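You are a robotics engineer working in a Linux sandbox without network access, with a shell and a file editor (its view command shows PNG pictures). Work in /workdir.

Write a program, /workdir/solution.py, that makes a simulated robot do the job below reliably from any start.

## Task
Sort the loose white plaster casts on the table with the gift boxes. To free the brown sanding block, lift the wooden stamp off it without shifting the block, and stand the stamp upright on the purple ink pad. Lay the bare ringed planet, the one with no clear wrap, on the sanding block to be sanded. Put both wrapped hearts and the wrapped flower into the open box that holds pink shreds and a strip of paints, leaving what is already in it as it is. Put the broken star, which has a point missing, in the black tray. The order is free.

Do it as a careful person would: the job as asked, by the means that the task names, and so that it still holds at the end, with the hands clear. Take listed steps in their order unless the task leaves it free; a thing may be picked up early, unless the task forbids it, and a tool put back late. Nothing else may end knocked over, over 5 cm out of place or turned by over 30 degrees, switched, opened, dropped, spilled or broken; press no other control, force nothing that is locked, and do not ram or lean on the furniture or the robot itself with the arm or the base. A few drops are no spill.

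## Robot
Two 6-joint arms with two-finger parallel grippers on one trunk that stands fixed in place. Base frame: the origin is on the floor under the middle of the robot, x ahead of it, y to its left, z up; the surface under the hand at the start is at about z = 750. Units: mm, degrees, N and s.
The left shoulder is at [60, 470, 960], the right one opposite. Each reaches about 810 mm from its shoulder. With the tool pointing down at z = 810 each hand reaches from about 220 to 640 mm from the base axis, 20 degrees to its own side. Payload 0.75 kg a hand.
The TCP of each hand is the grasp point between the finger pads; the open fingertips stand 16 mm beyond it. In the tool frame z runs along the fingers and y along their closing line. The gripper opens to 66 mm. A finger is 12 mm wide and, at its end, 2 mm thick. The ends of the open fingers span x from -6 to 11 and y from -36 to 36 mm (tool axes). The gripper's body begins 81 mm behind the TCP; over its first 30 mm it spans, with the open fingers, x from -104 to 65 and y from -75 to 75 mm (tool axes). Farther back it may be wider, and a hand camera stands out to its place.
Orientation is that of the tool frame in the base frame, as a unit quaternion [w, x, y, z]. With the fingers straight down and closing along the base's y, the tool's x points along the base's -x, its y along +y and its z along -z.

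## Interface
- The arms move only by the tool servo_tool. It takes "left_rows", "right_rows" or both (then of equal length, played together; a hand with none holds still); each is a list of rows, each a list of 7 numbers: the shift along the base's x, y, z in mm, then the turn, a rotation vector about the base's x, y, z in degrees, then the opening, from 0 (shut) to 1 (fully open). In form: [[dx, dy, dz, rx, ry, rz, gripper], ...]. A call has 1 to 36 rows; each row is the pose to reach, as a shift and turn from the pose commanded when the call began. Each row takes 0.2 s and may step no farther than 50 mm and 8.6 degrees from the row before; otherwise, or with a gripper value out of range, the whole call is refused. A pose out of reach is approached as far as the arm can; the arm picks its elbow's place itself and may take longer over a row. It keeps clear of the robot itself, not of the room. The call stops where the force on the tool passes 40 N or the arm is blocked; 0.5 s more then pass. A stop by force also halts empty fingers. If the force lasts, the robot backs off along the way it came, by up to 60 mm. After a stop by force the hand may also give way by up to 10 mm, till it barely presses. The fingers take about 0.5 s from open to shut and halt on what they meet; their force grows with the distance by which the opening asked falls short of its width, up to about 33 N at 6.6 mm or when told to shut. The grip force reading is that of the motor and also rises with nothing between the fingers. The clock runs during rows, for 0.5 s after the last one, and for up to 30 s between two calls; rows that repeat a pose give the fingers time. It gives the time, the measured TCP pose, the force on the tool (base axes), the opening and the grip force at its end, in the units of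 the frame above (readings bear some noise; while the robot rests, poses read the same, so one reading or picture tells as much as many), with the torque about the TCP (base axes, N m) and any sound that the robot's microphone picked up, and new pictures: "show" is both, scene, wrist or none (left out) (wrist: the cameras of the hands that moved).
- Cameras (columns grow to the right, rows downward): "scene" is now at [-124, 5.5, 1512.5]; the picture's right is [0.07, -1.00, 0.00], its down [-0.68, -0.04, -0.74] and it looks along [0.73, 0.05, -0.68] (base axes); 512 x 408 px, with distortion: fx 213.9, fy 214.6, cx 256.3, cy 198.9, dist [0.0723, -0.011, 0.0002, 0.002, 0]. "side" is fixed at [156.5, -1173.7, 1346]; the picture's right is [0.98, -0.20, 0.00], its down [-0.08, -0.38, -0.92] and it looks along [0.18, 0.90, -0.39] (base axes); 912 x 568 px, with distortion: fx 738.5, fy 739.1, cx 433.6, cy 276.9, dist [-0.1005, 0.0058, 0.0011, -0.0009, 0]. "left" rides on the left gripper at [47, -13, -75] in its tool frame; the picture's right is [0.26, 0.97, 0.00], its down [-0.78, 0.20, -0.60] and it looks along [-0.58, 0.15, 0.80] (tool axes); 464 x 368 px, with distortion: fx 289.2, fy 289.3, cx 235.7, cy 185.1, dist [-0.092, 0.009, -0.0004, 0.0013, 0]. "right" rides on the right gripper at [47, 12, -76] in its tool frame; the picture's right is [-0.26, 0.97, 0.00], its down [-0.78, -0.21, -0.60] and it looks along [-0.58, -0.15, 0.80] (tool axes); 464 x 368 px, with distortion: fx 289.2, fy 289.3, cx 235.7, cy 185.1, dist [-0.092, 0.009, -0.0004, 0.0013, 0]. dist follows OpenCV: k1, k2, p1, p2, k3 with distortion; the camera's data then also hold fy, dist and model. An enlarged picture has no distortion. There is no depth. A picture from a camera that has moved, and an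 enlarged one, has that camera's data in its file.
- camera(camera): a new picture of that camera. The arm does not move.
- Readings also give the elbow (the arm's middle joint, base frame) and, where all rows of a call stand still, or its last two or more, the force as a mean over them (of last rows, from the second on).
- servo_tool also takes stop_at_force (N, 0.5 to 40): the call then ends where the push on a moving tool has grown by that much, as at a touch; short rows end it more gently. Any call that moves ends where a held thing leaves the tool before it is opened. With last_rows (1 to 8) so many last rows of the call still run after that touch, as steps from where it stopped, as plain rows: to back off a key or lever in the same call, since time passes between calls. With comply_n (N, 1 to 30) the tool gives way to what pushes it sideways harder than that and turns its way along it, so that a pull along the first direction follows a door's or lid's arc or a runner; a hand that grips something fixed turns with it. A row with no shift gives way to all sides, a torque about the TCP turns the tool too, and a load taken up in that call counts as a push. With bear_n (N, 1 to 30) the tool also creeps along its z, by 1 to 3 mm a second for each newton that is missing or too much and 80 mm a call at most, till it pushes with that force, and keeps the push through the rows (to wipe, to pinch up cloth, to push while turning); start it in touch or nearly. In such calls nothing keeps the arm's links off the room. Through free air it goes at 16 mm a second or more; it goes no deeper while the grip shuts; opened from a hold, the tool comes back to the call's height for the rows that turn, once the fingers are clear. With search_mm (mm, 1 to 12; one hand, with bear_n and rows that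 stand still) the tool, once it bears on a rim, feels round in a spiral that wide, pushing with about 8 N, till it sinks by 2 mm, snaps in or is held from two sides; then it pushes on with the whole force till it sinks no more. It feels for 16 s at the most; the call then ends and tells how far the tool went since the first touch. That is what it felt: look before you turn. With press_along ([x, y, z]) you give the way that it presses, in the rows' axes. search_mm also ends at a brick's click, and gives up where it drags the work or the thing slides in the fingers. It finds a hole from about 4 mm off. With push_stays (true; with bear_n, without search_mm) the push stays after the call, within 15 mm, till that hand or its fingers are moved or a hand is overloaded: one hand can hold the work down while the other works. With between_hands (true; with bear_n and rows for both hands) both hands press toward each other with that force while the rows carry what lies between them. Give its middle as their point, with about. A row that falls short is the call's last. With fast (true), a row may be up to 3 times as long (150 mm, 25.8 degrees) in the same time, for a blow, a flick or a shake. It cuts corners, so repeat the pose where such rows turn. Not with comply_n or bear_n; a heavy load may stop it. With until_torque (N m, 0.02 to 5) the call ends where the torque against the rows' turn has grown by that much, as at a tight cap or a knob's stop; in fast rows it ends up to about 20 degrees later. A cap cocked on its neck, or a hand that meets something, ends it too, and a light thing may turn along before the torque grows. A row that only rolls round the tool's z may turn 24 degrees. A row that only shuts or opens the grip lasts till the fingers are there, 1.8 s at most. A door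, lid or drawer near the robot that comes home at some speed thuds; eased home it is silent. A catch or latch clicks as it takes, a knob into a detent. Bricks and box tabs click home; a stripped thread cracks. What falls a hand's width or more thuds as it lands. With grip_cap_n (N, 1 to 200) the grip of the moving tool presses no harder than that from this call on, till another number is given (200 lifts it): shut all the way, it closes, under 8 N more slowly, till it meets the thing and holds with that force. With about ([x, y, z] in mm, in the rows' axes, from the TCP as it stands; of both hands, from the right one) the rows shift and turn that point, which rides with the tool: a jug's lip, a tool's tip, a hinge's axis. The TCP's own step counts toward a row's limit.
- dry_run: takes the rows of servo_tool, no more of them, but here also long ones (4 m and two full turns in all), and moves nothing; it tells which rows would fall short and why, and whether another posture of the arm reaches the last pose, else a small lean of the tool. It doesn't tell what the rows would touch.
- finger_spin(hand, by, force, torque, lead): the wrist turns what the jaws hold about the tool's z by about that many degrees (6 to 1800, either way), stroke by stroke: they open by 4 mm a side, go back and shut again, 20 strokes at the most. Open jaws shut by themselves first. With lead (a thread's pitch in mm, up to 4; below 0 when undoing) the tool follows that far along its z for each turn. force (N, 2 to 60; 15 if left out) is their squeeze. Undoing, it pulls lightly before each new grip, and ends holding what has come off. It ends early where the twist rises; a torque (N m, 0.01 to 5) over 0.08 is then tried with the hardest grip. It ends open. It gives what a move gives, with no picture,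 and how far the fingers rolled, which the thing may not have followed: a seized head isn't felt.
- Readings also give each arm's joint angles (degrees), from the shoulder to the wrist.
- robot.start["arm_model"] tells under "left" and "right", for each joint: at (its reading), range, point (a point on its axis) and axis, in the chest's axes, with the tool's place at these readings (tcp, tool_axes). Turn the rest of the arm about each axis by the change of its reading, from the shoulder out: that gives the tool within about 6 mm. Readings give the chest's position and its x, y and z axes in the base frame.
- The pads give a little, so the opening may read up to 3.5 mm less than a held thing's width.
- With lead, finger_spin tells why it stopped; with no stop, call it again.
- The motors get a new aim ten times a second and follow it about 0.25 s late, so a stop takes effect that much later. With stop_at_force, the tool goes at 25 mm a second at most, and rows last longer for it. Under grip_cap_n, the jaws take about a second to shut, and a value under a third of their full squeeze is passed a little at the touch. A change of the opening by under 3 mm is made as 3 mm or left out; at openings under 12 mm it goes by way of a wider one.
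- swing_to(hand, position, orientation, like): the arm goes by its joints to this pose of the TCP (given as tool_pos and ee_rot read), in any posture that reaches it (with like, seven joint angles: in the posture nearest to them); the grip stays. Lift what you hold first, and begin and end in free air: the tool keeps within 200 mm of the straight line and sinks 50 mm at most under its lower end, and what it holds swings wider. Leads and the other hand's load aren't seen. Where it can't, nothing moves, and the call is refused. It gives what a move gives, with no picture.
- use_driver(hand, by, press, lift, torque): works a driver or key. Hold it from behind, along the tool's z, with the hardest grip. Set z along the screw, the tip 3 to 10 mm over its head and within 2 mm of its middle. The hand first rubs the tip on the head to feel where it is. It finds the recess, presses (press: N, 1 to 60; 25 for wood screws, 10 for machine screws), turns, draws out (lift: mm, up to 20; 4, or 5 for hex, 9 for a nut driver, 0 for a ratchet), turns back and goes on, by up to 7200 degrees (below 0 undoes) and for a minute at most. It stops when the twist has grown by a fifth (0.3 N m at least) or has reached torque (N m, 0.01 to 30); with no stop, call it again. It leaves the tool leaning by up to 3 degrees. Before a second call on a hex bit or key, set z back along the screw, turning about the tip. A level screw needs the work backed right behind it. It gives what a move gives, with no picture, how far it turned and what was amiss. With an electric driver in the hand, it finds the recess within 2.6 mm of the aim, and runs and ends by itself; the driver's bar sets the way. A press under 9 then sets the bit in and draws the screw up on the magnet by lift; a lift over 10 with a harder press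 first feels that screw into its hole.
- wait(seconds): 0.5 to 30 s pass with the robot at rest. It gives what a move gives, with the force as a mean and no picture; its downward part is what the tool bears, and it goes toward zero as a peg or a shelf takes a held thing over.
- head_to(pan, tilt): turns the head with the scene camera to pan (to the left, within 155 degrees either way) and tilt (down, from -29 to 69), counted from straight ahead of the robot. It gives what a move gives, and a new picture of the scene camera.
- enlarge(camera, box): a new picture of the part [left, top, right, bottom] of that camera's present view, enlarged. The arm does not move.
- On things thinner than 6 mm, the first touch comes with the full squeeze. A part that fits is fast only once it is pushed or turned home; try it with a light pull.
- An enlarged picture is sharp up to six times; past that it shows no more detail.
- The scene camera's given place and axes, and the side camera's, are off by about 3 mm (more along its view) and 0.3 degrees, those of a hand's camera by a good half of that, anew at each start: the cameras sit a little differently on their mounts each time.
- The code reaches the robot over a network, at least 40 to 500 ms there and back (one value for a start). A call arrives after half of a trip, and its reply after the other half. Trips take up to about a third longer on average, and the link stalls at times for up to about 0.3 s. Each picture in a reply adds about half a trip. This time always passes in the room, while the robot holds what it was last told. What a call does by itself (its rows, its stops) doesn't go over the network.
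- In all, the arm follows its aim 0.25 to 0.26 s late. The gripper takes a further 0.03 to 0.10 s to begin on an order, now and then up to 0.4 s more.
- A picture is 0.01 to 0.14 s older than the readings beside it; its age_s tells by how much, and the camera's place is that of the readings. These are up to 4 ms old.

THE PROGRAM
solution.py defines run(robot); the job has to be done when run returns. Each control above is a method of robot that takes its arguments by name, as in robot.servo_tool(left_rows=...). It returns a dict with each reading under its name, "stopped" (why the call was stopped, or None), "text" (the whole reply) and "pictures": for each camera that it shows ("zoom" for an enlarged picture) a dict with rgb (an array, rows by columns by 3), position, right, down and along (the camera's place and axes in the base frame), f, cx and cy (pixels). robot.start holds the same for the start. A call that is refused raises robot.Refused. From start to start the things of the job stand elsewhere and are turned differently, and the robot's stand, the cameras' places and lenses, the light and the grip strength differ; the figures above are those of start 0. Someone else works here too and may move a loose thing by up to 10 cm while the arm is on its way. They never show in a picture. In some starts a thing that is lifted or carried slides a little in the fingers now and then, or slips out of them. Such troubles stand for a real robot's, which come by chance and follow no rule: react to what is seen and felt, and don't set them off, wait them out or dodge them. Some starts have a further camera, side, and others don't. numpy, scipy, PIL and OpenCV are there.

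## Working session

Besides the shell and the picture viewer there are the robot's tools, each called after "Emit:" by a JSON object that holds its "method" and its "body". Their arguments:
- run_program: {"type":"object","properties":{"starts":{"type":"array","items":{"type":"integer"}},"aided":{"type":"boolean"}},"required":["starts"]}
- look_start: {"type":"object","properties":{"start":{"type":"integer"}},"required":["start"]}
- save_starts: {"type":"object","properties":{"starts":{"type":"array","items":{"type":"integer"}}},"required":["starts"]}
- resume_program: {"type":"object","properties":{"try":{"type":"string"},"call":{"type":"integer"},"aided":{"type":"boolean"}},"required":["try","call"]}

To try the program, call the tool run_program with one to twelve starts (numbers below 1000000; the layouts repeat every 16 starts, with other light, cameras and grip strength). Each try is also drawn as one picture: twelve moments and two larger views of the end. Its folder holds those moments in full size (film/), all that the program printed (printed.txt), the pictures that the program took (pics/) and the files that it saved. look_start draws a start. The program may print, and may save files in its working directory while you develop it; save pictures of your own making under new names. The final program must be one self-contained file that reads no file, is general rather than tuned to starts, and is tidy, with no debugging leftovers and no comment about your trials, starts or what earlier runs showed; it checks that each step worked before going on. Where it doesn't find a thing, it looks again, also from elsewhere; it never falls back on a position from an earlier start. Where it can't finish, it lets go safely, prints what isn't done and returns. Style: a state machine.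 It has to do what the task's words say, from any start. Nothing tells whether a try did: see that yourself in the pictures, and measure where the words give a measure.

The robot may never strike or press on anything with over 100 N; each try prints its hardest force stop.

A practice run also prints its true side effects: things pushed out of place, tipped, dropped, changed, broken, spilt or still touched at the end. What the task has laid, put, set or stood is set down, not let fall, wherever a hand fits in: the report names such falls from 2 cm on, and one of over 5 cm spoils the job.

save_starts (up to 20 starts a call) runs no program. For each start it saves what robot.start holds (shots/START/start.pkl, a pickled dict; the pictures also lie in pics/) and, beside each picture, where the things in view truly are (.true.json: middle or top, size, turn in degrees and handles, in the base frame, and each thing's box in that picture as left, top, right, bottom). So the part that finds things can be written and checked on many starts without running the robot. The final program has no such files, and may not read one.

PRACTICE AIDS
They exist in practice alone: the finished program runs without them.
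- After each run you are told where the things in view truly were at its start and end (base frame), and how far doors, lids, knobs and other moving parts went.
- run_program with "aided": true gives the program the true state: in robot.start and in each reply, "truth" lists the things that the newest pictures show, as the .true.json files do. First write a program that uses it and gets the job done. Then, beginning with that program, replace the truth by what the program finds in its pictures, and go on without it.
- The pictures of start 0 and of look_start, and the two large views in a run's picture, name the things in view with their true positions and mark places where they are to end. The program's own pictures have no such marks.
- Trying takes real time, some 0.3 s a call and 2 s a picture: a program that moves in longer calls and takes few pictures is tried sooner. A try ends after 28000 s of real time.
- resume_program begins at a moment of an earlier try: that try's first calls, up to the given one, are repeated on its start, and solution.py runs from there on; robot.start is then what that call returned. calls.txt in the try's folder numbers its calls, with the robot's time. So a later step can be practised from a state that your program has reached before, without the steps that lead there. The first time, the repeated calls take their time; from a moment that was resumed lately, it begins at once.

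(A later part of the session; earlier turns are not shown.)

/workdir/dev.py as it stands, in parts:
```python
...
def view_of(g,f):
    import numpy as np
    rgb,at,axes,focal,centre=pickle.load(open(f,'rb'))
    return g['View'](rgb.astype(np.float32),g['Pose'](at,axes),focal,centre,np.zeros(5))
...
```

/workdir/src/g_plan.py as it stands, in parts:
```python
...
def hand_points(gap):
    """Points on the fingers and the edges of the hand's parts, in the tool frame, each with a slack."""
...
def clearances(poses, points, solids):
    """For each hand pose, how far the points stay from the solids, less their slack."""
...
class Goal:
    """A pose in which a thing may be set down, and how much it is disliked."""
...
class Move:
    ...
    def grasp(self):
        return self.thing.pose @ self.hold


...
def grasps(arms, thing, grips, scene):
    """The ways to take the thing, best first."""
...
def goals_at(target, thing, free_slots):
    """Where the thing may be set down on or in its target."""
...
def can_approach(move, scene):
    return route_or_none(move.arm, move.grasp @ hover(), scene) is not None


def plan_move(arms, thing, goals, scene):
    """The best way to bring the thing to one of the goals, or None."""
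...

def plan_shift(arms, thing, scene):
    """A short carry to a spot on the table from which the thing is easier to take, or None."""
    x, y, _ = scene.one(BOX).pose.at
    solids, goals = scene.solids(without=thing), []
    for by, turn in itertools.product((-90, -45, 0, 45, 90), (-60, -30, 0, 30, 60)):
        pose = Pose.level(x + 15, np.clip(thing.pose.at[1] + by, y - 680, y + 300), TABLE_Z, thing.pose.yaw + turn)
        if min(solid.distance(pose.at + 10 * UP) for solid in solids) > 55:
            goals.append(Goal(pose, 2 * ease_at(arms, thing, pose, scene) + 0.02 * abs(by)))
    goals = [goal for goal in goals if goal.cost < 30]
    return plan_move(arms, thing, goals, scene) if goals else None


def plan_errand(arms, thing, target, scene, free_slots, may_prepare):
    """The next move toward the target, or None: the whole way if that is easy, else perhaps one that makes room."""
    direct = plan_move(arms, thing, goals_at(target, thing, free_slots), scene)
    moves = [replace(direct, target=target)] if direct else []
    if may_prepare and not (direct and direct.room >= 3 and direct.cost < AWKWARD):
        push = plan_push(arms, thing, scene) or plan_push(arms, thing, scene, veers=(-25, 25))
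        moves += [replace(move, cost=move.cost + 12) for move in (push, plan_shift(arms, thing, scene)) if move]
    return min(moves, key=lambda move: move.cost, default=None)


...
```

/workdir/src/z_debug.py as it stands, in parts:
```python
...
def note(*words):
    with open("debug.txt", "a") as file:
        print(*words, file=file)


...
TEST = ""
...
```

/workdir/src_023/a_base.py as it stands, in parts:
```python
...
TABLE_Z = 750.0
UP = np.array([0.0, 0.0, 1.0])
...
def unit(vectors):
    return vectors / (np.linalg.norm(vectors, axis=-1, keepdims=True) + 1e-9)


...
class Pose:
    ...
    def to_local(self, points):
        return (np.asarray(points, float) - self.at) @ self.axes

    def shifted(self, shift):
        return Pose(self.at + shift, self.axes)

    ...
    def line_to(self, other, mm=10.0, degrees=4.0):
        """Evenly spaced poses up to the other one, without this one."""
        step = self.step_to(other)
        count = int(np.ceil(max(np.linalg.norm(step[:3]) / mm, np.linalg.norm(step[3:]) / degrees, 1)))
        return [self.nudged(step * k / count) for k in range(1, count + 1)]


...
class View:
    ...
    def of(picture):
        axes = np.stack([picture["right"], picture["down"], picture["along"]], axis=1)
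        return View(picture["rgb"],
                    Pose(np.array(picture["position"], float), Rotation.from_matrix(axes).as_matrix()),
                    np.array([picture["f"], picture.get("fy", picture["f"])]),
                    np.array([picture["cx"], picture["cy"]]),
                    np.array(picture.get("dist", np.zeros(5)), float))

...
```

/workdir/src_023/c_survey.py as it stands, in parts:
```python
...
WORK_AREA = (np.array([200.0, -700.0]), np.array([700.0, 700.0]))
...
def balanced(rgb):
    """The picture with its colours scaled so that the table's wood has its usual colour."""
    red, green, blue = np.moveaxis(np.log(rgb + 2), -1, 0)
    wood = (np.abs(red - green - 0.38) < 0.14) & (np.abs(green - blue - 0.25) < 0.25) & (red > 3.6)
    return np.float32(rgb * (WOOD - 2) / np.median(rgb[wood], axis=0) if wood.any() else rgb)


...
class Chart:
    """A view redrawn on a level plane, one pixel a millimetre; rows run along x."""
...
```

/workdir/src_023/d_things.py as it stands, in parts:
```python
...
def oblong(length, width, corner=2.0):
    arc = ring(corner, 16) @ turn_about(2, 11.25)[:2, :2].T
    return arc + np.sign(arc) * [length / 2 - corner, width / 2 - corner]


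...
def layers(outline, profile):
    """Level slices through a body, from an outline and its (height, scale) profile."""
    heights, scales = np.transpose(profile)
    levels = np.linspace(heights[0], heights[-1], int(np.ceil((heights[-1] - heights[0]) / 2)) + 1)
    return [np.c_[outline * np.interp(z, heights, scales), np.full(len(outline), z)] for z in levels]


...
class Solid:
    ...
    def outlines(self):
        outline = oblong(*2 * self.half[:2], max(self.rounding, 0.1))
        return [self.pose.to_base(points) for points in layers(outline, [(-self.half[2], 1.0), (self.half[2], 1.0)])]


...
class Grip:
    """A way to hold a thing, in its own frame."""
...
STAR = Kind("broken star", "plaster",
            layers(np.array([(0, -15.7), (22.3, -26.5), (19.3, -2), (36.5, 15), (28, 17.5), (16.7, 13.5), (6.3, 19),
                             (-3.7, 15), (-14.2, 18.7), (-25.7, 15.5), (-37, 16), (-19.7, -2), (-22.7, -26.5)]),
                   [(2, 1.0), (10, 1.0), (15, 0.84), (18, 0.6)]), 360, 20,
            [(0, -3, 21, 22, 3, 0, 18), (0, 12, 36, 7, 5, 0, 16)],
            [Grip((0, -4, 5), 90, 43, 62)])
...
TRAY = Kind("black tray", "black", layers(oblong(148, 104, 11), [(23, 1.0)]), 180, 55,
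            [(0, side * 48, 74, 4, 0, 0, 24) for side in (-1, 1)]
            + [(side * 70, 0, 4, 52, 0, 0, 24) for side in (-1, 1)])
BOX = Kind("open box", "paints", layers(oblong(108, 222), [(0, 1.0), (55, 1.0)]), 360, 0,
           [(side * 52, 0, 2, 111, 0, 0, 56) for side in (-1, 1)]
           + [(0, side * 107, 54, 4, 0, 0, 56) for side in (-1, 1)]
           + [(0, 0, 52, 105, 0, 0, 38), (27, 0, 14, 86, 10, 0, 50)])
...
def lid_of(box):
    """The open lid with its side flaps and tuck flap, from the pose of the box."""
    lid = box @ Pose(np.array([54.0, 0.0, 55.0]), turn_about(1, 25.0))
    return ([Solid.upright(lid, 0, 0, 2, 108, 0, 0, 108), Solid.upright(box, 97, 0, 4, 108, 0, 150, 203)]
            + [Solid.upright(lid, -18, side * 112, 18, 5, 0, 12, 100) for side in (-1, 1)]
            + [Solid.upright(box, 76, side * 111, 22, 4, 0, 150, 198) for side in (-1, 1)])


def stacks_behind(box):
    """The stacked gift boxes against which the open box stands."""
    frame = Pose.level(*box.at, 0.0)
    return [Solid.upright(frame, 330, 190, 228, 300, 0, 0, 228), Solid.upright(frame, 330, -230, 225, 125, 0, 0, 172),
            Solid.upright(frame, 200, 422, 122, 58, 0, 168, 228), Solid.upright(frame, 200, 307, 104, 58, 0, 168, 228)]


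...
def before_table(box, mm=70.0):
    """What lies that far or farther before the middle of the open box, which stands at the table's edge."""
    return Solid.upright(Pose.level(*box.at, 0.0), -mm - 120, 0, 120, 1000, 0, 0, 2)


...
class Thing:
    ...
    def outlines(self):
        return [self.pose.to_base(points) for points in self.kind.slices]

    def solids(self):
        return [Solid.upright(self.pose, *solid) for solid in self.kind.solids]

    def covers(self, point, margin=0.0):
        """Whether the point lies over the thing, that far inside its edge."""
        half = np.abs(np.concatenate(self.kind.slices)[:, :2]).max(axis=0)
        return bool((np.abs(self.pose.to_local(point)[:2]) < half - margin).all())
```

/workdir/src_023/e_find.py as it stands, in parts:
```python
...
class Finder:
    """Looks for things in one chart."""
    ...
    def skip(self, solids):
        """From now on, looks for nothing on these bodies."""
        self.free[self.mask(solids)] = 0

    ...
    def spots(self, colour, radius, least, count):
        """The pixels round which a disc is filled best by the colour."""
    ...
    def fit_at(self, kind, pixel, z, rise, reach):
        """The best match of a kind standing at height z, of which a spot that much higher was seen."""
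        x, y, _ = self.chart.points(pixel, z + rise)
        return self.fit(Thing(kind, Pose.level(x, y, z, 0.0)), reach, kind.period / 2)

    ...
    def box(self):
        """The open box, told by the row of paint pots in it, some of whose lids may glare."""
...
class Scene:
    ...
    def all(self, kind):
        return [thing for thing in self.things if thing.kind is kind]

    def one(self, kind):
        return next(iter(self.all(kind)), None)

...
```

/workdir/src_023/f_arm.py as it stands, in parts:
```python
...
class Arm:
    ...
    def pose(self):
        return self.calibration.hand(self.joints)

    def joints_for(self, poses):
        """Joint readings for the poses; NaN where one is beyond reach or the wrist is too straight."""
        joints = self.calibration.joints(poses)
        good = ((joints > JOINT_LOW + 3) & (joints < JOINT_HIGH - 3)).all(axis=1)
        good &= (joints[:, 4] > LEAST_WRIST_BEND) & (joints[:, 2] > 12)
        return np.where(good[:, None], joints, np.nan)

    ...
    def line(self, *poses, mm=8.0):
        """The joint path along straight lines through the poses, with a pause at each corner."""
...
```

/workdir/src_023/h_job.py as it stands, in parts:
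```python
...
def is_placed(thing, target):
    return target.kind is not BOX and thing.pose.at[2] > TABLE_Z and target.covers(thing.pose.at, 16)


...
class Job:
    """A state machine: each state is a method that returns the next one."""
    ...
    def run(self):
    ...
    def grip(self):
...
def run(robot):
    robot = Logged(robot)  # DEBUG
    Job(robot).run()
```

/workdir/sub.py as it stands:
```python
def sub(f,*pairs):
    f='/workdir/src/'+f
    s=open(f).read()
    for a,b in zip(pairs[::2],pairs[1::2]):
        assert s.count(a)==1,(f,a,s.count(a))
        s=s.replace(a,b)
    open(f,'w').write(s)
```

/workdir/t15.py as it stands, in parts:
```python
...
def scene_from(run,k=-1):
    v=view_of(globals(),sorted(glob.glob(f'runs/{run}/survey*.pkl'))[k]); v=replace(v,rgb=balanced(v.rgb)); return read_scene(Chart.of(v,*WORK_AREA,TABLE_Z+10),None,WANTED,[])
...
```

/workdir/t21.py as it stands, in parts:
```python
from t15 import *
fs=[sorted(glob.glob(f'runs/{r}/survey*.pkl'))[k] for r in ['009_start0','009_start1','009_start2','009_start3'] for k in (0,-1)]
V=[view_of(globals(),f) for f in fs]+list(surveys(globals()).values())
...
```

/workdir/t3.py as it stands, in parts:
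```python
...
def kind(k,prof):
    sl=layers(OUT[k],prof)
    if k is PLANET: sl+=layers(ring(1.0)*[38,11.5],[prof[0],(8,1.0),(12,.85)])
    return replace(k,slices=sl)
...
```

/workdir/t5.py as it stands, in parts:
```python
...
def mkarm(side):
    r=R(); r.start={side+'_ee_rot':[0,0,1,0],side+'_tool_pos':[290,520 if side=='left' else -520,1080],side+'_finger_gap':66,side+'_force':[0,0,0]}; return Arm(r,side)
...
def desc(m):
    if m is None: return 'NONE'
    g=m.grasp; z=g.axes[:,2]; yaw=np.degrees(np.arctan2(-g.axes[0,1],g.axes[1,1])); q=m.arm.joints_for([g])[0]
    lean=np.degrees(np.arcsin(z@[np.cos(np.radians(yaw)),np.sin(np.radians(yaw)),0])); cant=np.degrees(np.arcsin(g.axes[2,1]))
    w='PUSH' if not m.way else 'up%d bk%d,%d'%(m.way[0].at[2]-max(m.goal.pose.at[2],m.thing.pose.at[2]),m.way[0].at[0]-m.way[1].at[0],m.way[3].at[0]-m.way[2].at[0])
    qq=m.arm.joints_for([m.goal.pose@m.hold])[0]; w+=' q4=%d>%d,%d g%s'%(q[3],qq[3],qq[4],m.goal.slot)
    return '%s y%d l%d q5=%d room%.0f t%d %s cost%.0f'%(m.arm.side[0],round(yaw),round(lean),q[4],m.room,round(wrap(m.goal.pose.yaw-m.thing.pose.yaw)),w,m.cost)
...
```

View /workdir/v/end.png

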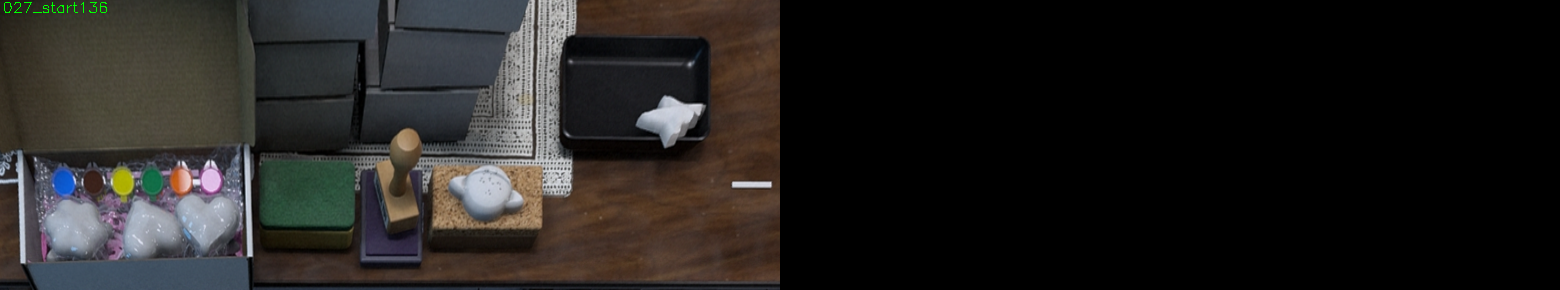

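View /workdir/runs/027_start136/d29_scene.jpg

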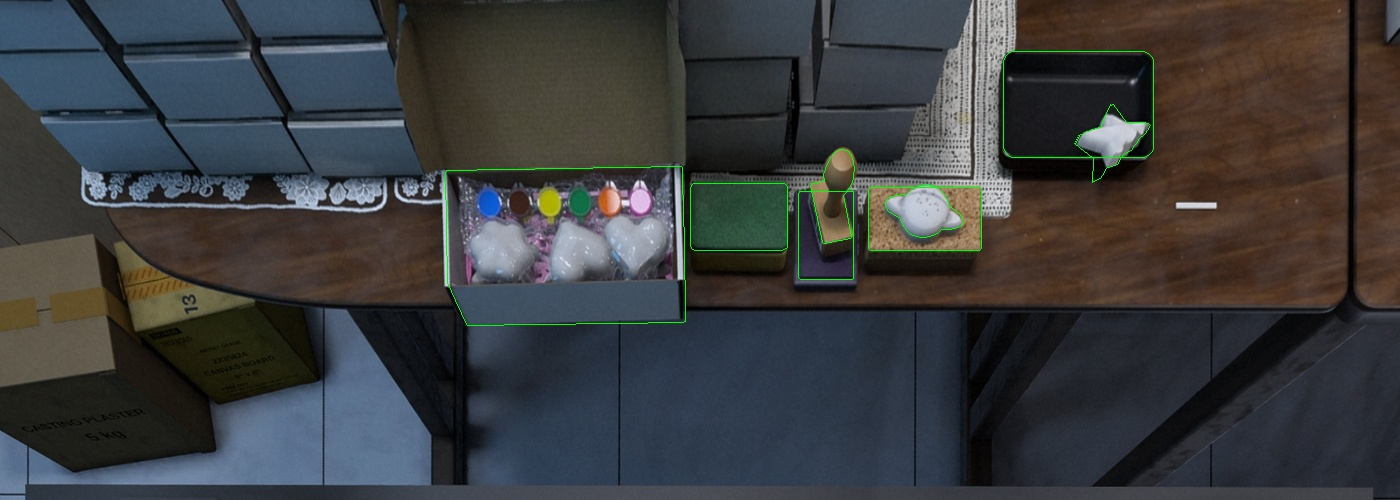

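```bash
cd /workdir && cat src/z_debug.py; cat build.py; cat src/f_arm.py; cat t15.py | head -40
```

```text
np.set_printoptions(precision=1, suppress=True, linewidth=200)
COUNT = itertools.count()
CALLS = [0, 0.0]


def note(*words):
    with open("debug.txt", "a") as file:
        print(*words, file=file)


def debug_state(state):
    if state.__name__ in ("choose", "recover", "finish"):
        note("[%s call %d t %.0f]" % (state.__name__, *CALLS))


def debug_trouble(trouble):
    import traceback
    note("TROUBLE", trouble, "call", CALLS[0], "" if isinstance(trouble, Trouble) else traceback.format_exc())


def debug_draw(chart, things, name, scale=1):
    image = np.ascontiguousarray(np.clip(chart.rgb, 0, 255).astype(np.uint8)[..., ::-1])
    image = cv2.resize(image, None, fx=scale, fy=scale, interpolation=cv2.INTER_CUBIC)
    for thing in things:
        mask = silhouette(chart, thing.outlines(), image.shape[:2], -0.5 + 0.5 / scale, scale)
        cv2.drawContours(image, cv2.findContours(mask, cv2.RETR_EXTERNAL, cv2.CHAIN_APPROX_NONE)[0], -1, (0, 255, 0), 1)
    cv2.imwrite(f"d{next(COUNT):02d}_{name}.jpg", image[::-1, ::-1])


def debug_scene(job, view):
    import pickle
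    note("scene:", "; ".join("%s %.0f %.0f %.0f y%.0f s%.2f" % (t.kind.name.split()[-1], *t.pose.at, t.pose.yaw, t.score) for t in job.scene.things))
    if view is not None:
        pickle.dump((view.rgb.astype(np.float16), view.pose.at, view.pose.axes, view.focal, view.centre), open(f"survey{next(COUNT):02d}.pkl", "wb"))
        debug_draw(Chart.of(view, *WORK_AREA, TABLE_Z + 10), job.scene.things, "scene")


TEST = ""


def debug_blind(scene):
    if scene and "blind" in TEST:
        scene.things = [t for t in scene.things if t.kind not in (STAR, FLOWER, STAMP)]


def debug_search(job, view):
    seen = job.read(view)
    note("  searched:", "; ".join("%s %.0f %.0f %.0f y%.0f s%.2f" % (t.kind.name.split()[-1], *t.pose.at, t.pose.yaw, t.score) for t in seen.things[1:]), "| missing", [k.name for k in job.missing()])
    debug_draw(Chart.of(view, *WORK_AREA, TABLE_Z + 10), seen.things, "search")


def debug_cal(arm, across):
    note("  cal", arm.side, across, len(arm.calibration.gains), getattr(arm.calibration, "last", None), arm.calibration.state[:9])


FELT = []


def debug_feel(arm, lowest, end=None):
    FELT.append("%.1f/%.0f" % (arm.pose.at[2] - lowest, arm.force[2]))
    if end:
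        note("  feel", *FELT, end)
        FELT.clear()


def debug_move(job):
    m = job.move
    g = m.grasp; z = g.axes[:, 2]; yaw = np.degrees(np.arctan2(-g.axes[0, 1], g.axes[1, 1])); q = m.arm.joints_for([g])[0]
    lean = np.degrees(np.arcsin(z @ [np.cos(np.radians(yaw)), np.sin(np.radians(yaw)), 0]))
    w = 'PUSH' if not m.way else 'up%d bk%d tip%d' % (m.way[0].at[2] - max(m.goal.pose.at[2], m.thing.pose.at[2]), m.way[0].at[0] - m.way[1].at[0], round(np.degrees(np.arccos(min(1, m.way[2].axes[2, 2])))))
    note('MOVE %s%s: %s y%d l%d q5=%d room%.0f turn%d %s slot %s cost%.0f to %s' % ("" if m.target else "PRE ", m.thing.kind.name, m.arm.side, round(yaw), round(lean), q[4], m.room, round(wrap(m.goal.pose.yaw - m.thing.pose.yaw)), w, m.goal.slot, m.cost, m.goal.pose.at))


def debug_look(job, finder, thing, found):
    arm = job.move.arm
    note("  look", thing.kind.name, "shift", (found.pose.at - thing.pose.at)[:2], "turn %.0f score %.2f" % (wrap(found.pose.yaw - thing.pose.yaw), found.score), "pics", len(arm.calibration.gains), "call", CALLS[0])
    debug_draw(finder.chart, [found], "look", 2)


def debug_at(arm, pose, what, show=None):
    note("  %s miss" % what, pose.step_to(arm.pose), "gap %.1f f %.0f" % (arm.gap, arm.force[2]))
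    if show:
        arm.robot.camera(camera=arm.side)


class Logged:
    def __init__(self, robot):
        self.robot, self.start, self.Refused = robot, robot.start, robot.Refused

    def __getattr__(self, name):
        def call(**options):
            import pickle
            reply = getattr(self.robot, name)(**options)
            CALLS[:] = CALLS[0] + 1, reply.get("time_s", CALLS[1])
            if reply.get("stopped") or "short" in reply["text"] or "sound" in reply["text"] or "heard" in reply["text"]:
                note("  !! call", CALLS[0], " | ".join(line for line in reply["text"].split("\n") if not line.startswith(("left_", "right_", "chest", "head")))[:300], reply.get("stopped"))
            with open("log.pkl", "ab") as file:
                pickle.dump((CALLS[0], name, options, {k: v for k, v in reply.items() if k != "pictures"}), file)
            return reply
        return call


if "fork" in TEST:
    plain_errand, FORKED = plan_errand, set()

    def plan_errand(arms, thing, target, scene, free_slots, may_prepare):
        if thing.kind in (HEART, FLOWER, STAR) and thing.kind not in FORKED:
            move = plan_push(arms, thing, scene)
            if move:
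                FORKED.add(thing.kind)
                return move
        return plain_errand(arms, thing, target, scene, free_slots, may_prepare)


if "sponge" in TEST:
    plain_errands = Job.errands
    Job.errands = lambda job: [(t, g) for t, g in plain_errands(job) if t.kind is HEART and t.pose.at[1] < g.pose.at[1]]
import glob,sys,re
final='final' in sys.argv
parts=[open(f).read().rstrip('\n') for f in sorted(glob.glob('/workdir/src/*.py')) if not (final and 'z_debug' in f)]
text='\n\n\n'.join(parts)+'\n'
if final: text=''.join(l for l in text.splitlines(True) if '# DEBUG' not in l)
text=text.replace('TEST = ""','TEST = %r'%' '.join(sys.argv[1:]))
open('/workdir/solution.py','w').write(text)
compile(text,'solution.py','exec'); print(len(text.splitlines()),'lines')
# --------------------------------------------------------------------------
# Learning where a hand truly is, from the table's pattern in its pictures
# --------------------------------------------------------------------------

PATCH = 11


def texture(chart):
    """The chart's fine pattern, freed of brightness and contrast."""
    seen = chart.seen.astype(np.float32)
    grey = np.log(chart.rgb.mean(axis=-1).clip(0) + 12)

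    def mean(image, sigma):
        return blur(image * seen, sigma) / (blur(seen, sigma) + 1e-6)

    fine = mean(grey, 0.9) - mean(grey, 5)
    return np.float32(fine / np.sqrt(mean(fine * fine, 6) + 0.015 ** 2) * seen)


def sharp_peak(scores):
    """Where the scores peak, to a fraction of a step; None if the peak is low, at the border or a ridge."""
    a, b = np.unravel_index(scores.argmax(), scores.shape)
    if scores[a, b] < 0.6 or min(a, b) == 0 or max(a, b) == len(scores) - 1:
        return None
    near = scores[a - 1:a + 2, b - 1:b + 2]
    twist = (near[0, 0] + near[2, 2] - near[0, 2] - near[2, 0]) / 4
    bend = np.array([[np.diff(near[:, 1], 2)[0], twist], [twist, np.diff(near[1], 2)[0]]])
    if np.linalg.eigvalsh(bend).max() > -0.015 / scores[a, b] ** 2:
        return None
    return [a, b] - np.linalg.solve(bend, [near[2, 1] - near[0, 1], near[1, 2] - near[1, 0]]) / 2


class Surface:
    """A level surface as the head camera saw it: the table, or the top of a thing with the given outline."""

    def __init__(self, view, solids, outline=None):
        if outline is None:
            self.chart = Chart.of(view, *WORK_AREA, TABLE_Z + 0.5)
        else:
            self.chart = Chart.of(view, outline.min(axis=0)[:2] - 60, outline.max(axis=0)[:2] + 60, outline[0, 2])
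        z, shape = self.chart.corner[2], self.chart.seen.shape
        higher = [points for solid in solids for points in solid.outlines() if points[0, 2] > z + (outline is not None)]
        self.bare = cv2.erode(np.uint8(self.chart.seen & (silhouette(self.chart, higher, shape) == 0)), disc(6))
        if outline is not None:
            self.bare &= silhouette(self.chart, [outline], shape)
        self.texture = texture(self.chart)

    def matches(self, view, reach):
        """Points of the surface, each with the point that seems to lie there in the view, sought within a reach."""
        corner, size = self.chart.corner, np.array(self.bare.shape)
        first = np.clip(view.pose.at[:2] - 260 - corner[:2], 0, size - 100).astype(int)
        last = np.minimum(first + 520, size)
        chart = Chart.of(view, corner[:2] + first, corner[:2] + last, corner[2])
        window = np.s_[first[0]:last[0], first[1]:last[1]]
        mine, known, wide = texture(chart), self.texture[window], PATCH + reach
        usable = cv2.erode(np.uint8(chart.seen), disc(PATCH + 3)) & self.bare[window]
        for i, j in np.argwhere(usable[wide:-wide:7, wide:-wide:7]) * 7 + wide:
            scores = cv2.matchTemplate(known[i - wide:i + wide + 1, j - wide:j + wide + 1],
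                                       mine[i - PATCH:i + PATCH + 1, j - PATCH:j + PATCH + 1], cv2.TM_CCOEFF_NORMED)
            peak = sharp_peak(scores)
            if peak is not None:
                yield chart.corner + [*(peak - reach + [i, j]), 0], chart.corner + [i, j, 0]


class TableMap:
    """The surfaces by which a hand's camera tells where it is."""

    def __init__(self, view, scene):
        self.view = replace(view, rgb=blur(view.rgb, 3))
        solids = scene.solids() + [before_table(scene.one(BOX).pose, 26)]
        tops = [thing.outlines()[-1] for thing in scene.things if thing.kind in (BLOCK, PAD, SPONGE)]
        self.surfaces = [Surface(view, solids, outline) for outline in [None] + tops]

    def matches(self, view, reach):
        """Points on the surfaces and the pixels at which the view shows them."""
        pairs = np.reshape([pair for surface in self.surfaces for pair in surface.matches(view, reach)], (-1, 2, 3))
        return pairs[:, 0], view.project(pairs[:, 1])

    def colours(self, points):
        return sample(self.view.rgb, self.view.project(points))


class Calibration:
    """A Kalman filter over an arm's joint offsets, the shift of its base and the seat of its camera."""
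    START = np.array([2, 1.5, 2, 4, 3, 3, 6, 6, 3, 1.5, 1.5, 1.5, 0.2, 0.2, 0.2])
    DRIFT = np.array([0.1, 0.1, 0.1, 0.3, 0.3, 0.3, 0.4, 0.4, 0.4, 0, 0, 0, 0, 0, 0])

    def __init__(self, side):
        self.side = side
        self.state = np.zeros(15)
        self.spread = np.diag(self.START ** 2)
        self.gains = []     # for each picture learnt from, what scales its colours to those of the survey
        self.low = 0.0      # how much lower than the pictures say the fingertips were felt to be
        self.random = np.random.default_rng(0)

    def hand(self, joints):
        return forward(self.side, joints + self.state[:6]).shifted(self.state[6:9] - self.low * UP)

    def joints(self, poses):
        """The joint readings at which the hand truly has these poses."""
        at, axes = np.array([pose.at for pose in poses]), np.array([pose.axes for pose in poses])
        return inverse(self.side, at - self.state[6:9] + self.low * UP, axes) - self.state[:6]

    def corrected(self, view, joints, state=None):
        state = self.state if state is None else state
        seat = forward(self.side, joints).inverse() @ view.pose
        return replace(view, pose=forward(self.side, joints + state[:6]).shifted(state[6:9]) @ seat.nudged(state[9:]))

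    def learn(self, view, joints, table):
        """Updates the filter from a picture; nothing changes unless enough of the table agrees."""
        spread, state = self.spread + np.diag(self.DRIFT ** 2), self.state

        def change(slopes, misses, noise):
            slopes = slopes.reshape(-1, 15)
            posterior = np.linalg.inv(np.linalg.inv(spread) + slopes.T @ slopes / noise ** 2)
            return posterior @ slopes.T @ misses.ravel() / noise ** 2, posterior

        for reach in (18, 3) if self.gains else (42, 10, 3):
            guess = self.corrected(view, joints, state)
            points, pixels = table.matches(guess, reach)
            if len(points) < 15:
                return False
            expected = guess.project(points)
            slopes = np.stack([(self.corrected(view, joints, state + step).project(points) - expected) / 0.01
                               for step in np.eye(15) * 0.01], axis=-1)
            misses = pixels - expected + slopes @ (state - self.state)
            agree, tolerance = np.zeros(len(points), bool), 1.6 + reach / 14
            for _ in range(400 if reach > 8 else 60):
                few = self.random.choice(len(points), 3, replace=False)
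                step, _ = change(slopes[few], misses[few], 0.7)
                if step @ np.linalg.solve(spread, step) < 30:
                    agree = max(agree, np.linalg.norm(misses - slopes @ step, axis=1) < tolerance, key=np.sum)
            if agree.sum() < 15:
                return False
            step, posterior = change(slopes[agree], misses[agree], np.sqrt(agree.sum() / 15))
            state = self.state + step
        if agree.sum() < 20 or agree.mean() < 0.5:
            return False
        self.state, self.spread = state, posterior
        mine = sample(blur(np.nan_to_num(view.rgb), 4), pixels[agree])
        self.gains.append(np.median(np.nan_to_num(table.colours(points[agree])) / (mine + 0.5), axis=0))
        self.last = len(points), agree.sum()  # DEBUG
        return True


# --------------------------------------------------------------------------
# Driving an arm
# --------------------------------------------------------------------------

FULL_OPENING = 66.0
GRIP_FORCE = 30.0
LEAST_WRIST_BEND = 9.0
STRETCHED_ELBOW = 55.0
JOINT_STEP = 7.0
MOST_ROWS = 36
FEEL_STEP = 2.0


def finger_points(gap):
    """Points on the edges of each finger, in the tool frame."""
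    points = []
    for z in (17, 11, 4, -4, -13, -24, -37, -50, -62):
        back, front = (np.interp(z, [-55, -50, 17], ends) for ends in ([-19, -25, -3.5], [19, 29, 8.5]))
        thickness = min(2 + 0.42 * (17 - z), 28)
        points += itertools.product((back, (back + front) / 2, front), (gap / 2, gap / 2 + thickness), [z])
    return np.array([points, np.multiply(points, [1, -1, 1])])


def sag_and_play(side, joints):
    """How far gravity turns each joint from its command, and how far friction lets it trail."""
    elbow, wrist, tcp, _ = chain(side, np.asarray(joints)[..., None, :] + np.r_[np.eye(6), np.zeros((1, 6))])
    heights = (0.92 * elbow + 0.84 * wrist + tcp)[..., 2] / 1000
    sag = np.degrees(heights[..., :6] - heights[..., 6:]) * [0, 1.32, 0.86, 2.58, 0.36, 0]
    return sag, [0.15, 0.4, 0.25, 0.19, 0.26, 0.21] + np.abs(sag) * [0, 0.51, 0.3, 0, 0, 0]


class Arm:
    """Moves one arm along joint paths, leading each joint by what friction and gravity hold it back."""

    def __init__(self, robot, side):
        self.robot, self.side = robot, side
        self.calibration = Calibration(side)
        self.opening = FULL_OPENING
        self.failures = []      # the grasps of moves that went wrong
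        self.read(robot.start)
        self.guess_command(1.0)

    def read(self, reply):
        w, x, y, z = reply[self.side + "_ee_rot"]
        at = np.array(reply[self.side + "_tool_pos"], float)
        self.joints = inverse(self.side, at, Rotation.from_quat([x, y, z, w]).as_matrix())
        self.gap, self.force = reply[self.side + "_finger_gap"], np.array(reply[self.side + "_force"])

    def guess_command(self, share):
        """Takes the commanded pose, which no reading gives, to lie that share of the sag above the measured one."""
        self.command = forward(self.side, self.joints + share * sag_and_play(self.side, self.joints)[0])
        self.free_moves = 0

    @property
    def pose(self):
        return self.calibration.hand(self.joints)

    def joints_for(self, poses):
        """Joint readings for the poses; NaN where one is beyond reach or the wrist is too straight."""
        joints = self.calibration.joints(poses)
        good = ((joints > JOINT_LOW + 3) & (joints < JOINT_HIGH - 3)).all(axis=1)
        good &= (joints[:, 4] > LEAST_WRIST_BEND) & (joints[:, 2] > 12)
        return np.where(good[:, None], joints, np.nan)

    def servo(self, commands, **options):
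        """Commands the poses in turn, in steps that the robot takes, and rests at the last.

        With the elbow stretched, friction alone can read as a blow, so the arm goes on after such a stop.
        """
        poses, pardons = commands + commands[-1:], 2
        while poses:
            poses = [pose for a, b in zip([self.command] + poses, poses) for pose in a.line_to(b, 48, 8.2)]
            rows = [[*self.command.step_to(pose).tolist(), self.opening / FULL_OPENING] for pose in poses[:MOST_ROWS]]
            reply = self.robot.servo_tool(**{self.side + "_rows": rows}, **options)
            self.read(reply)
            stopped = reply["stopped"] or ("it fell short" if "short" in reply["text"] else None)
            if not stopped:
                self.command, poses = poses[len(rows) - 1], poses[len(rows):]
                continue
            self.guess_command(0.7)
            by_force = re.search(r"row (\d+).*the force", stopped)
            if not (by_force and pardons and self.joints[2] < STRETCHED_ELBOW and abs(self.force[2]) < 15):
                raise Trouble(f"the {self.side} arm was stopped: {stopped}")
            poses, pardons = poses[int(by_force.group(1)) - 1:], pardons - 1

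    def run(self, path, free=True):
        """Goes through the joint readings. A miss in free air corrects the idea of the commanded pose."""
        sags, plays = sag_and_play(self.side, [self.joints, *path])
        lead = np.nan_to_num(inverse(self.side, self.command.at, self.command.axes) - self.joints - sags[0])
        trail, before, aims = np.clip(lead / plays[0], -1, 1), self.joints, []
        for joints, sag, play in zip(path, sags[1:], plays[1:]):
            moves = np.abs(joints - before) > 0.04
            trail, before = np.where(moves, np.sign(joints - before), trail), np.where(moves, joints, before)
            aims.append(joints + sag + trail * play)
        self.servo([forward(self.side, aim) for aim in aims])
        if free:
            self.free_moves += 1
            gain = max(1 / self.free_moves, 0.3)
            self.command = forward(self.side, aims[-1] + gain * np.clip(self.joints - path[-1], -1.5, 1.5))

    def feel_down(self, lowest):
        """Sinks in small steps till the hand bears on something; tells whether it did above that height."""
        idle = 15.0
        for _ in range(18):
            if self.force[2] > max(idle + 5, 11):
                debug_feel(self, lowest, "touch")  # DEBUG
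                return True
            if self.pose.at[2] < lowest + FEEL_STEP / 2:
                break
            idle = min(idle, self.force[2])
            debug_feel(self, lowest)  # DEBUG
            self.servo([self.command.shifted(-FEEL_STEP * UP)])
        debug_feel(self, lowest, "none")  # DEBUG
        return False

    def ease_up(self, mm):
        """Takes the load off what the hand bears on, and rises by about so much."""
        goal = self.pose.shifted(mm * UP)
        self.run(self.line(goal), free=False)
        for _ in range(4):
            if self.pose.at[2] > goal.at[2] - 0.7:
                break
            self.servo([self.command.shifted(1.5 * UP)])

    def line(self, *poses, mm=8.0):
        """The joint path along straight lines through the poses, with a pause at each corner."""
        corners = [self.pose, *poses]
        stops = [pose for a, b in zip(corners, corners[1:]) for pose in [a, *a.line_to(b, mm)]]
        path = [self.joints]
        for joints in self.calibration.joints(stops[1:]):
            step = np.abs(joints - path[-1]).max()
            if not step < 60:
                raise Trouble(f"the {self.side} arm can't follow a straight line there")
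            path += list(np.linspace(path[-1], joints, int(step / JOINT_STEP) + 2)[1:])
        return np.array(path[1:])

    def set_fingers(self, opening):
        self.opening = float(np.clip(opening, 0, FULL_OPENING))
        try:
            self.servo([self.command], grip_cap_n=GRIP_FORCE)
        except Trouble:     # a stop halts the fingers, too
            self.servo([self.command], grip_cap_n=GRIP_FORCE)

    def look(self, table):
        """The hand camera's view without the fingers, after learning from it where the hand is."""
        view = View.of(self.robot.camera(camera=self.side)["pictures"][self.side])
        rgb = np.float32(view.rgb)
        for finger in finger_points(self.gap):
            pixels = view.project(forward(self.side, self.joints).to_base(finger))
            cv2.fillConvexPoly(rgb, cv2.convexHull(np.int32(pixels[pixels[:, 0] > -9999])), (np.nan,) * 3)
        self.calibration.learn(replace(view, rgb=rgb), self.joints, table)
        gain = np.median(self.calibration.gains or [1.0], axis=0)
        return self.calibration.corrected(replace(view, rgb=rgb * gain), self.joints)
from t5 import *
load('h','z',g=globals())
def scene_from(run,k=-1):
    v=view_of(globals(),sorted(glob.glob(f'runs/{run}/survey*.pkl'))[k]); v=replace(v,rgb=balanced(v.rgb)); return read_scene(Chart.of(v,*WORK_AREA,TABLE_Z+10),None,WANTED,[])
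if __name__=='__main__':
    arms=[mkarm('left'),mkarm('right')]
    sc=scene_from('009_start0'); th=sc.one(PLANET)
    print(th.pose.at,th.pose.yaw,sc.one(BLOCK).pose.at)
    for f in PLANET.forks: print([ (round(m.room),round(m.cost)) for m in grasps(arms,th,[f],sc)[:4]])
    print(desc(plan_push(arms,th,sc)))
    sc=scene_from('009_start1'); th=sc.one(HEART); print(th.pose.at,th.pose.yaw)
    G=grasps(arms,th,HEART.grips,sc); print([(m.arm.side,round(m.room),round(m.cost)) for m in G[:20]])
    for m in G[:12]: print(desc(with_goal(m,goals_at(sc.one(BOX),th,[0.0]),sc)))
```

```bash
cd /workdir && pkill -f t56.py; cp -r src src_027 && python3 - <<'E'
from sub import sub
sub('g_plan.py','''def plan_shift(arms, thing, scene):''','''def leans_on(thing, tray):
    """Whether the thing lies across the tray's wall."""
    points = thing.outlines()[0]
    return any(tray.covers(point, 8) for point in points) and not all(tray.covers(point) for point in points)


def plan_sweep(arms, thing, tray, scene):
    """A stroke just above the tray's rim that pushes a thing off it, to the side on which it mostly lies; or None."""
    along = unit((tray.pose.at - thing.pose.at) * [1, 1, 0]) * (1 if tray.covers(thing.pose.at, 4) else -1)
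    behind = thing.pose.to_local([*(thing.pose.at - 52 * along)[:2], TABLE_Z + TRAY.height + 8])
    square, end = np.degrees(np.arctan2(behind[1], behind[0])) + 90, thing.pose.shifted(60 * along)
    forks = [Grip(tuple(behind), square + skew, 18, 18, cost=abs(skew) / 6) for skew in range(-90, 90, 15)]
    for move in grasps(arms, thing, forks, scene)[:20]:
        hands = [pose @ move.hold for pose in thing.pose.line_to(end, 6)]
        is_free = clearances(hands, hand_points(move.grip.width), scene.solids(without=thing)).min() > 1
        if is_free and np.isfinite(move.arm.joints_for(hands)).all() and can_approach(move, scene):
            return replace(move, goal=Goal(end))
    return None


def plan_shift(arms, thing, scene):''',
'''    direct = plan_move(arms, thing, goals_at(target, thing, free_slots), scene)
''','''    if may_prepare and target.kind is TRAY and leans_on(thing, target):
        return plan_sweep(arms, thing, target, scene)
    direct = plan_move(arms, thing, goals_at(target, thing, free_slots), scene)
''')
sub('h_job.py','''    return target.kind is not BOX and thing.pose.at[2] > TABLE_Z and target.covers(thing.pose.at, 16)
''','''    if target.kind is BOX or target.kind is TRAY and leans_on(thing, target):
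        return False
    return thing.pose.at[2] > TABLE_Z and target.covers(thing.pose.at, 16)
''')
E
cat >> src/z_debug.py <<'E'


if "rim" in TEST:
    plain_errands, plain_set_down, DROPPED = Job.errands, Job.set_down, []
    Job.errands = lambda job: [(t, g) for t, g in plain_errands(job) if t.kind is STAR]

    def set_down(job):
        move, arm = job.move, job.move.arm
        if DROPPED or not move.target:
            return plain_set_down(job)
        DROPPED.append(1)
        rng = np.random.default_rng(int(abs(job.robot.start["left_tool_pos"][1]) * 10))
        tray = move.target
        half = np.abs(np.concatenate(tray.outlines()) - tray.pose.at).max(axis=0)[:2]
        off = rng.choice([-22, -14, 12, 20])
        by = [-(half[0] - 3 + off), rng.uniform(-25, 10) * 1.0, 0] if rng.random() < 0.7 else [rng.uniform(-20, 0), -(half[1] - 3 + off), 0]
        note("FORCED DROP", by, off)
        end = move.goal.pose.shifted(np.array(by) + 28 * UP) @ move.hold
        arm.run(arm.line(end.shifted(10 * UP), end, mm=8), free=False)
        return job.release
    Job.set_down = set_down
E
python3 build.py; cat > t57.py <<'E'
from t15 import *
arms=[mkarm('left'),mkarm('right')]
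sc=scene_from('027_start136',3); th=sc.one(STAR); tr=sc.one(TRAY)
print(th.pose.at,th.pose.yaw,leans_on(th,tr), is_placed(th,tr))
import time
t=time.time(); m=plan_sweep(arms,th,tr,sc); print(desc(m),time.time()-t, m.grasp.at, (m.goal.pose@m.hold).at)
# all final scenes of recent runs
import glob
for r in sorted(glob.glob('runs/02[67]_start*')):
    s=scene_from(r[5:],-1)
    if s.one(STAR) and s.one(TRAY): print(r, leans_on(s.one(STAR),s.one(TRAY)), s.one(TRAY).pose.to_local(s.one(STAR).pose.at), np.abs(s.one(TRAY).pose.to_local(s.one(STAR).outlines()[0])).max(axis=0), s.one(STAR).score)
    else: print(r,'no star')
E
python3 t57.py; grep -n "" runs/027_start136/calls.txt | sed -n 98,110p | cut -c1-150
```

```text
1883 lines
98:98 162.9 s servo_tool
99:99 164.8 s servo_tool
100:100 169.4 s servo_tool
101:101 170.8 s servo_tool
102:102 173.2 s servo_tool
103:103 179.2 s servo_tool
104:104 179.2 s camera
105:105 179.3 s enlarge
106:106 179.4 s enlarge
107:107 179.5 s enlarge
108:108 179.6 s enlarge
109:109 187.5 s servo_tool
110:110 192.4 s servo_toolTraceback (most recent call last):
  File "/workdir/t57.py", line 4, in <module>
    print(th.pose.at,th.pose.yaw,leans_on(th,tr), is_placed(th,tr))
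                                 ~~~~~~~~^^^^^^^
  File "/workdir/src/g_plan.py", line 327, in leans_on
    return any(tray.covers(point, 8) for point in points) and not all(tray.covers(point) for point in points)
           ~~~^^^^^^^^^^^^^^^^^^^^^^^^^^^^^^^^^^^^^^^^^^^
  File "/workdir/src/g_plan.py", line 327, in <genexpr>
    return any(tray.covers(point, 8) for point in points) and not all(tray.covers(point) for point in points)
               ^^^^^^^^^^^
AttributeError: 'NoneType' object has no attribute 'covers'
```

```bash
cd /workdir && cat t5.py | head -40; python3 - <<'E'
from t15 import *
for k in range(9):
    sc=scene_from('027_start136',k); print(k,[(t.kind.name[-5:],round(t.score,2)) for t in sc.things])
E
```

```text
from dev import *
load('a','b','c','d','e','f','g',g=globals())
np.set_printoptions(precision=1,suppress=True,linewidth=200)
class R: pass
def mkarm(side):
    r=R(); r.start={side+'_ee_rot':[0,0,1,0],side+'_tool_pos':[290,520 if side=='left' else -520,1080],side+'_finger_gap':66,side+'_force':[0,0,0]}; return Arm(r,side)
K={'wrapped plaster heart':(HEART,(1,3.5)),'wrapped plaster flower':(FLOWER,(0,0)),'broken plaster star':(STAR,(2.5,4)),'plaster planet':(PLANET,(0,0)),'stamp':(STAMP,(0,0)),'sanding block':(BLOCK,(0,0)),'ink pad':(PAD,(0,0)),'black tray':(TRAY,(0,0)),'sample box':(BOX,(0,0))}
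def scene_of(s):
    th=[]
    for n,c,y in truth(s):
        if n in K:
            k,o=K[n]; z=(781 if k is STAMP else 782) if c[2]>780 else 750
            th.append(Thing(k,Pose.level(c[0],c[1],z,y+90*(k is BOX))@Pose.level(*o,0,0)))
    b=[t for t in th if t.kind is BOX][0]; th.append(Thing(SPONGE,Pose.level(*(b.pose.at+[33,-169,0]),90)))
    return Scene(stacks_behind(b.pose),th,{})
def desc(m):
    if m is None: return 'NONE'
    g=m.grasp; z=g.axes[:,2]; yaw=np.degrees(np.arctan2(-g.axes[0,1],g.axes[1,1])); q=m.arm.joints_for([g])[0]
    lean=np.degrees(np.arcsin(z@[np.cos(np.radians(yaw)),np.sin(np.radians(yaw)),0])); cant=np.degrees(np.arcsin(g.axes[2,1]))
    w='PUSH' if not m.way else 'up%d bk%d,%d'%(m.way[0].at[2]-max(m.goal.pose.at[2],m.thing.pose.at[2]),m.way[0].at[0]-m.way[1].at[0],m.way[3].at[0]-m.way[2].at[0])
    qq=m.arm.joints_for([m.goal.pose@m.hold])[0]; w+=' q4=%d>%d,%d g%s'%(q[3],qq[3],qq[4],m.goal.slot)
    return '%s y%d l%d q5=%d room%.0f t%d %s cost%.0f'%(m.arm.side[0],round(yaw),round(lean),q[4],m.room,round(wrap(m.goal.pose.yaw-m.thing.pose.yaw)),w,m.cost)
if __name__=='__main__':
  for s in map(int,sys.argv[1:]):
    sc=scene_of(s); arms=[mkarm('left'),mkarm('right')]; free=list(BOX_SLOTS); o=[]; t0=time.time()
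    H=sorted(sc.all(HEART),key=lambda t:t.pose.at[1])
    for th,tk in [(sc.one(STAR),TRAY),(H[0],BOX),(sc.one(STAMP),PAD),(sc.one(PLANET),BLOCK),(sc.one(FLOWER),BOX),(H[1],BOX)]:
      for k in range(3):
        t1=time.time(); m=plan_errand(arms,th,sc.one(tk),sc,free); r=''
        if m:
            try:
                m.arm.opening=m.grip.opening; r=len(route(m.arm,m.grasp@hover(),sc))
            except Trouble as e: r='NOROUTE'
            new=Thing(th.kind,m.goal.pose); sc=sc.replaced(th,new); th=new
            if m.goal.slot is not None: free.remove(m.goal.slot)
        if tk is BOX or not m or r=='NOROUTE' or os.environ.get('ALL'): o.append('%s: %s%s r%s %.0fs'%(th.kind.name[-5:],'' if not m or m.target else 'PRE ',desc(m),r,time.time()-t1))
        if not m or m.target: break
    print(s,'%.0fs'%(time.time()-t0),' | '.join(o),flush=True)
0 [('n box', 0.84), ('block', 0.75), ('k pad', 0.8), ('ponge', 0.75), (' tray', 0.56), ('stamp', 0.62), ('heart', np.float64(0.75)), (' star', np.float64(0.73)), ('lower', np.float64(0.69)), ('lanet', np.float64(0.66)), ('heart', np.float64(0.65))]
1 [('n box', 0.84), ('block', 0.73), ('k pad', 0.9), ('ponge', 0.86), (' tray', 0.61), ('stamp', 0.6), ('heart', np.float64(0.75)), (' star', np.float64(0.74)), ('lower', np.float64(0.69)), ('lanet', np.float64(0.66))]
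2 [('n box', 0.84), ('block', 0.93), ('k pad', 0.68), ('ponge', 0.84), (' tray', 0.57), ('stamp', 0.6), ('heart', np.float64(0.75)), (' star', np.float64(0.74)), ('lower', np.float64(0.7)), ('lanet', np.float64(0.66))]
3 [('n box', 0.84), ('block', 0.93), ('k pad', 0.69), ('ponge', 0.83), ('stamp', 0.58), ('heart', np.float64(0.74)), ('lower', np.float64(0.7)), ('lanet', np.float64(0.66)), (' star', np.float64(0.52))]
4 [('n box', 0.84), ('block', 0.94), ('k pad', 0.67), ('ponge', 0.83), ('stamp', 0.62), ('lanet', np.float64(0.83)), ('heart', np.float64(0.74)), ('lower', np.float64(0.7)), (' star', np.float64(0.51))]
5 [('n box', 0.84), ('block', 0.85), ('k pad', 0.69), ('ponge', 0.86), (' tray', 0.43), ('stamp', 0.6), ('heart', np.float64(0.75)), ('lower', np.float64(0.69)), ('lanet', np.float64(0.66)), (' star', np.float64(0.51))]
6 [('n box', 0.84), ('block', 0.87), ('k pad', 0.69), ('ponge', 0.83), (' tray', 0.43), ('stamp', 0.59), ('heart', np.float64(0.75)), ('lanet', np.float64(0.67)), (' star', np.float64(0.5))]
7 [('n box', 0.83), ('block', 0.89), ('k pad', 0.66), ('ponge', 0.83), (' tray', 0.43), ('stamp', 0.58), ('lanet', np.float64(0.68))]
8 [('n box', 0.83), ('block', 0.86), ('k pad', 0.6), ('ponge', 0.86), (' tray', 0.4), ('stamp', 0.59), ('lanet', np.float64(0.66)), (' star', np.float64(0.51))]
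```

```bash
cd /workdir && for f in runs/02[3-7]_start*/debug.txt; do echo -n "$(basename $(dirname $f)) "; grep -o "tray [0-9]* -\?[0-9]* 750 y-\?[0-9]* s[0-9.]*" $f | awk '{printf "%s ", $6}'; echo; done; python3 - <<'E'
from t15 import *
import glob
for prof in ([(23,1.0)],[(2,0.9),(23,1.0)],[(8,0.93),(23,1.0)]):
    TRAY.slices[:]=layers(oblong(148,104,11),prof)
    out=[]
    for r,k in [('027_start136',0),('027_start136',3),('027_start135',0),('027_start134',0),('027_start133',0),('027_start132',0),('027_start131',0),('026_start130',0),('026_start129',0),('026_start128',0)]:
        v=view_of(globals(),sorted(glob.glob(f'runs/{r}/survey*.pkl'))[k]); v=replace(v,rgb=balanced(v.rgb)); f=Finder(Chart.of(v,*WORK_AREA,TABLE_Z+10)); b=f.box(); f.skip(b.solids()+[before_table(b.pose)]+stacks_behind(b.pose)+lid_of(b.pose)[:1])
        fits=sorted([f.fit_at(TRAY,p,TABLE_Z,24,20) for p in f.spots('black',55,0.3,4)],key=lambda t:-t.score)
        out.append('%.2f(%.0f,%.0f)/%.2f'%(fits[0].score,*(fits[0].pose.at-b.pose.at)[:2],fits[1].score if len(fits)>1 else 0))
    print(prof,*out)
E
```

```text
023_start120 s0.64 s0.76 s0.74 s0.75 s0.74 s0.74 s0.74 s0.74 
023_start121 s0.74 s0.81 s0.81 s0.81 s0.83 s0.84 s0.82 s0.84 s0.85 s0.83 
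023_start122 s0.66 s0.73 s0.74 s0.75 s0.74 s0.74 s0.73 s0.73 s0.73 s0.73 
023_start123 s0.87 s1.00 s0.99 s0.98 s0.99 s0.99 s0.98 s1.00 
023_start124 s0.95 
023_start125 s0.78 s0.89 s0.89 s0.86 s0.88 s0.88 s0.88 s0.89 s0.89 s0.89 s0.90 
024_start117 s0.66 s0.68 s0.65 s0.65 s0.71 s0.71 s0.71 s0.73 s0.69 s0.68 
025_start117 s0.67 s0.67 s0.74 s0.51 s0.52 
026_start124 s0.94 s1.04 s1.03 s1.04 s1.03 s1.03 s1.03 s1.03 s1.03 s1.03 
026_start126 s0.93 s1.03 s1.03 s1.03 s1.03 s1.03 s1.03 s1.03 s1.03 s1.03 
026_start127 s0.77 s0.89 s0.85 s0.84 s0.84 s0.88 s0.88 s0.88 s0.88 s0.88 
026_start128 s0.91 s1.01 s1.00 s1.01 s1.01 s1.00 s1.00 s1.01 
026_start129 s0.87 s0.94 s0.97 s0.98 s0.98 s0.96 s0.98 s0.99 
026_start130 s0.93 s1.01 s1.02 s1.02 s1.02 s1.02 s1.02 s1.02 s1.02 
027_start131 s0.75 s0.83 s0.86 s0.84 s0.85 s0.83 s0.83 s0.85 
027_start132 s0.84 s0.90 s0.89 s0.89 s0.89 s0.89 s0.90 s0.90 
027_start133 s0.95 s0.98 s1.01 s1.00 s1.02 s1.01 s1.01 s1.01 s1.01 s1.01 
027_start134 s0.95 s1.04 s1.02 s1.04 s1.04 s1.04 s1.03 s1.04 s1.03 s1.04 
027_start135 s0.92 s0.98 s0.99 s1.00 s1.00 s1.01 s1.01 s1.01 s1.01 s1.01 
027_start136 s0.56 s0.66 s0.63 s0.61 s0.61 s0.61 s0.62 s0.61 s0.60 
[(23, 1.0)] 0.56(150,-501)/0.28 0.40(146,-471)/0.35 0.90(145,-499)/0.32 0.92(186,-505)/0.30 0.96(147,-495)/0.30 0.82(146,-499)/0.33 0.74(174,-501)/0.33 0.93(169,-501)/0.27 0.84(148,-498)/0.32 0.89(171,-511)/0.29
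[(2, 0.9), (23, 1.0)] 0.57(149,-501)/0.27 0.43(127,-478)/0.30 0.66(146,-500)/0.35 0.63(187,-505)/0.31 0.51(156,-496)/0.28 0.62(148,-501)/0.26 0.71(178,-503)/0.31 0.64(169,-501)/0.28 0.62(149,-500)/0.28 0.63(172,-511)/0.26
[(8, 0.93), (23, 1.0)] 0.55(150,-501)/0.28 0.42(127,-477)/0.32 0.65(147,-500)/0.32 0.62(187,-506)/0.31 0.63(147,-496)/0.29 0.65(148,-501)/0.27 0.73(177,-502)/0.30 0.63(169,-501)/0.28 0.64(149,-499)/0.29 0.64(172,-511)/0.29
```

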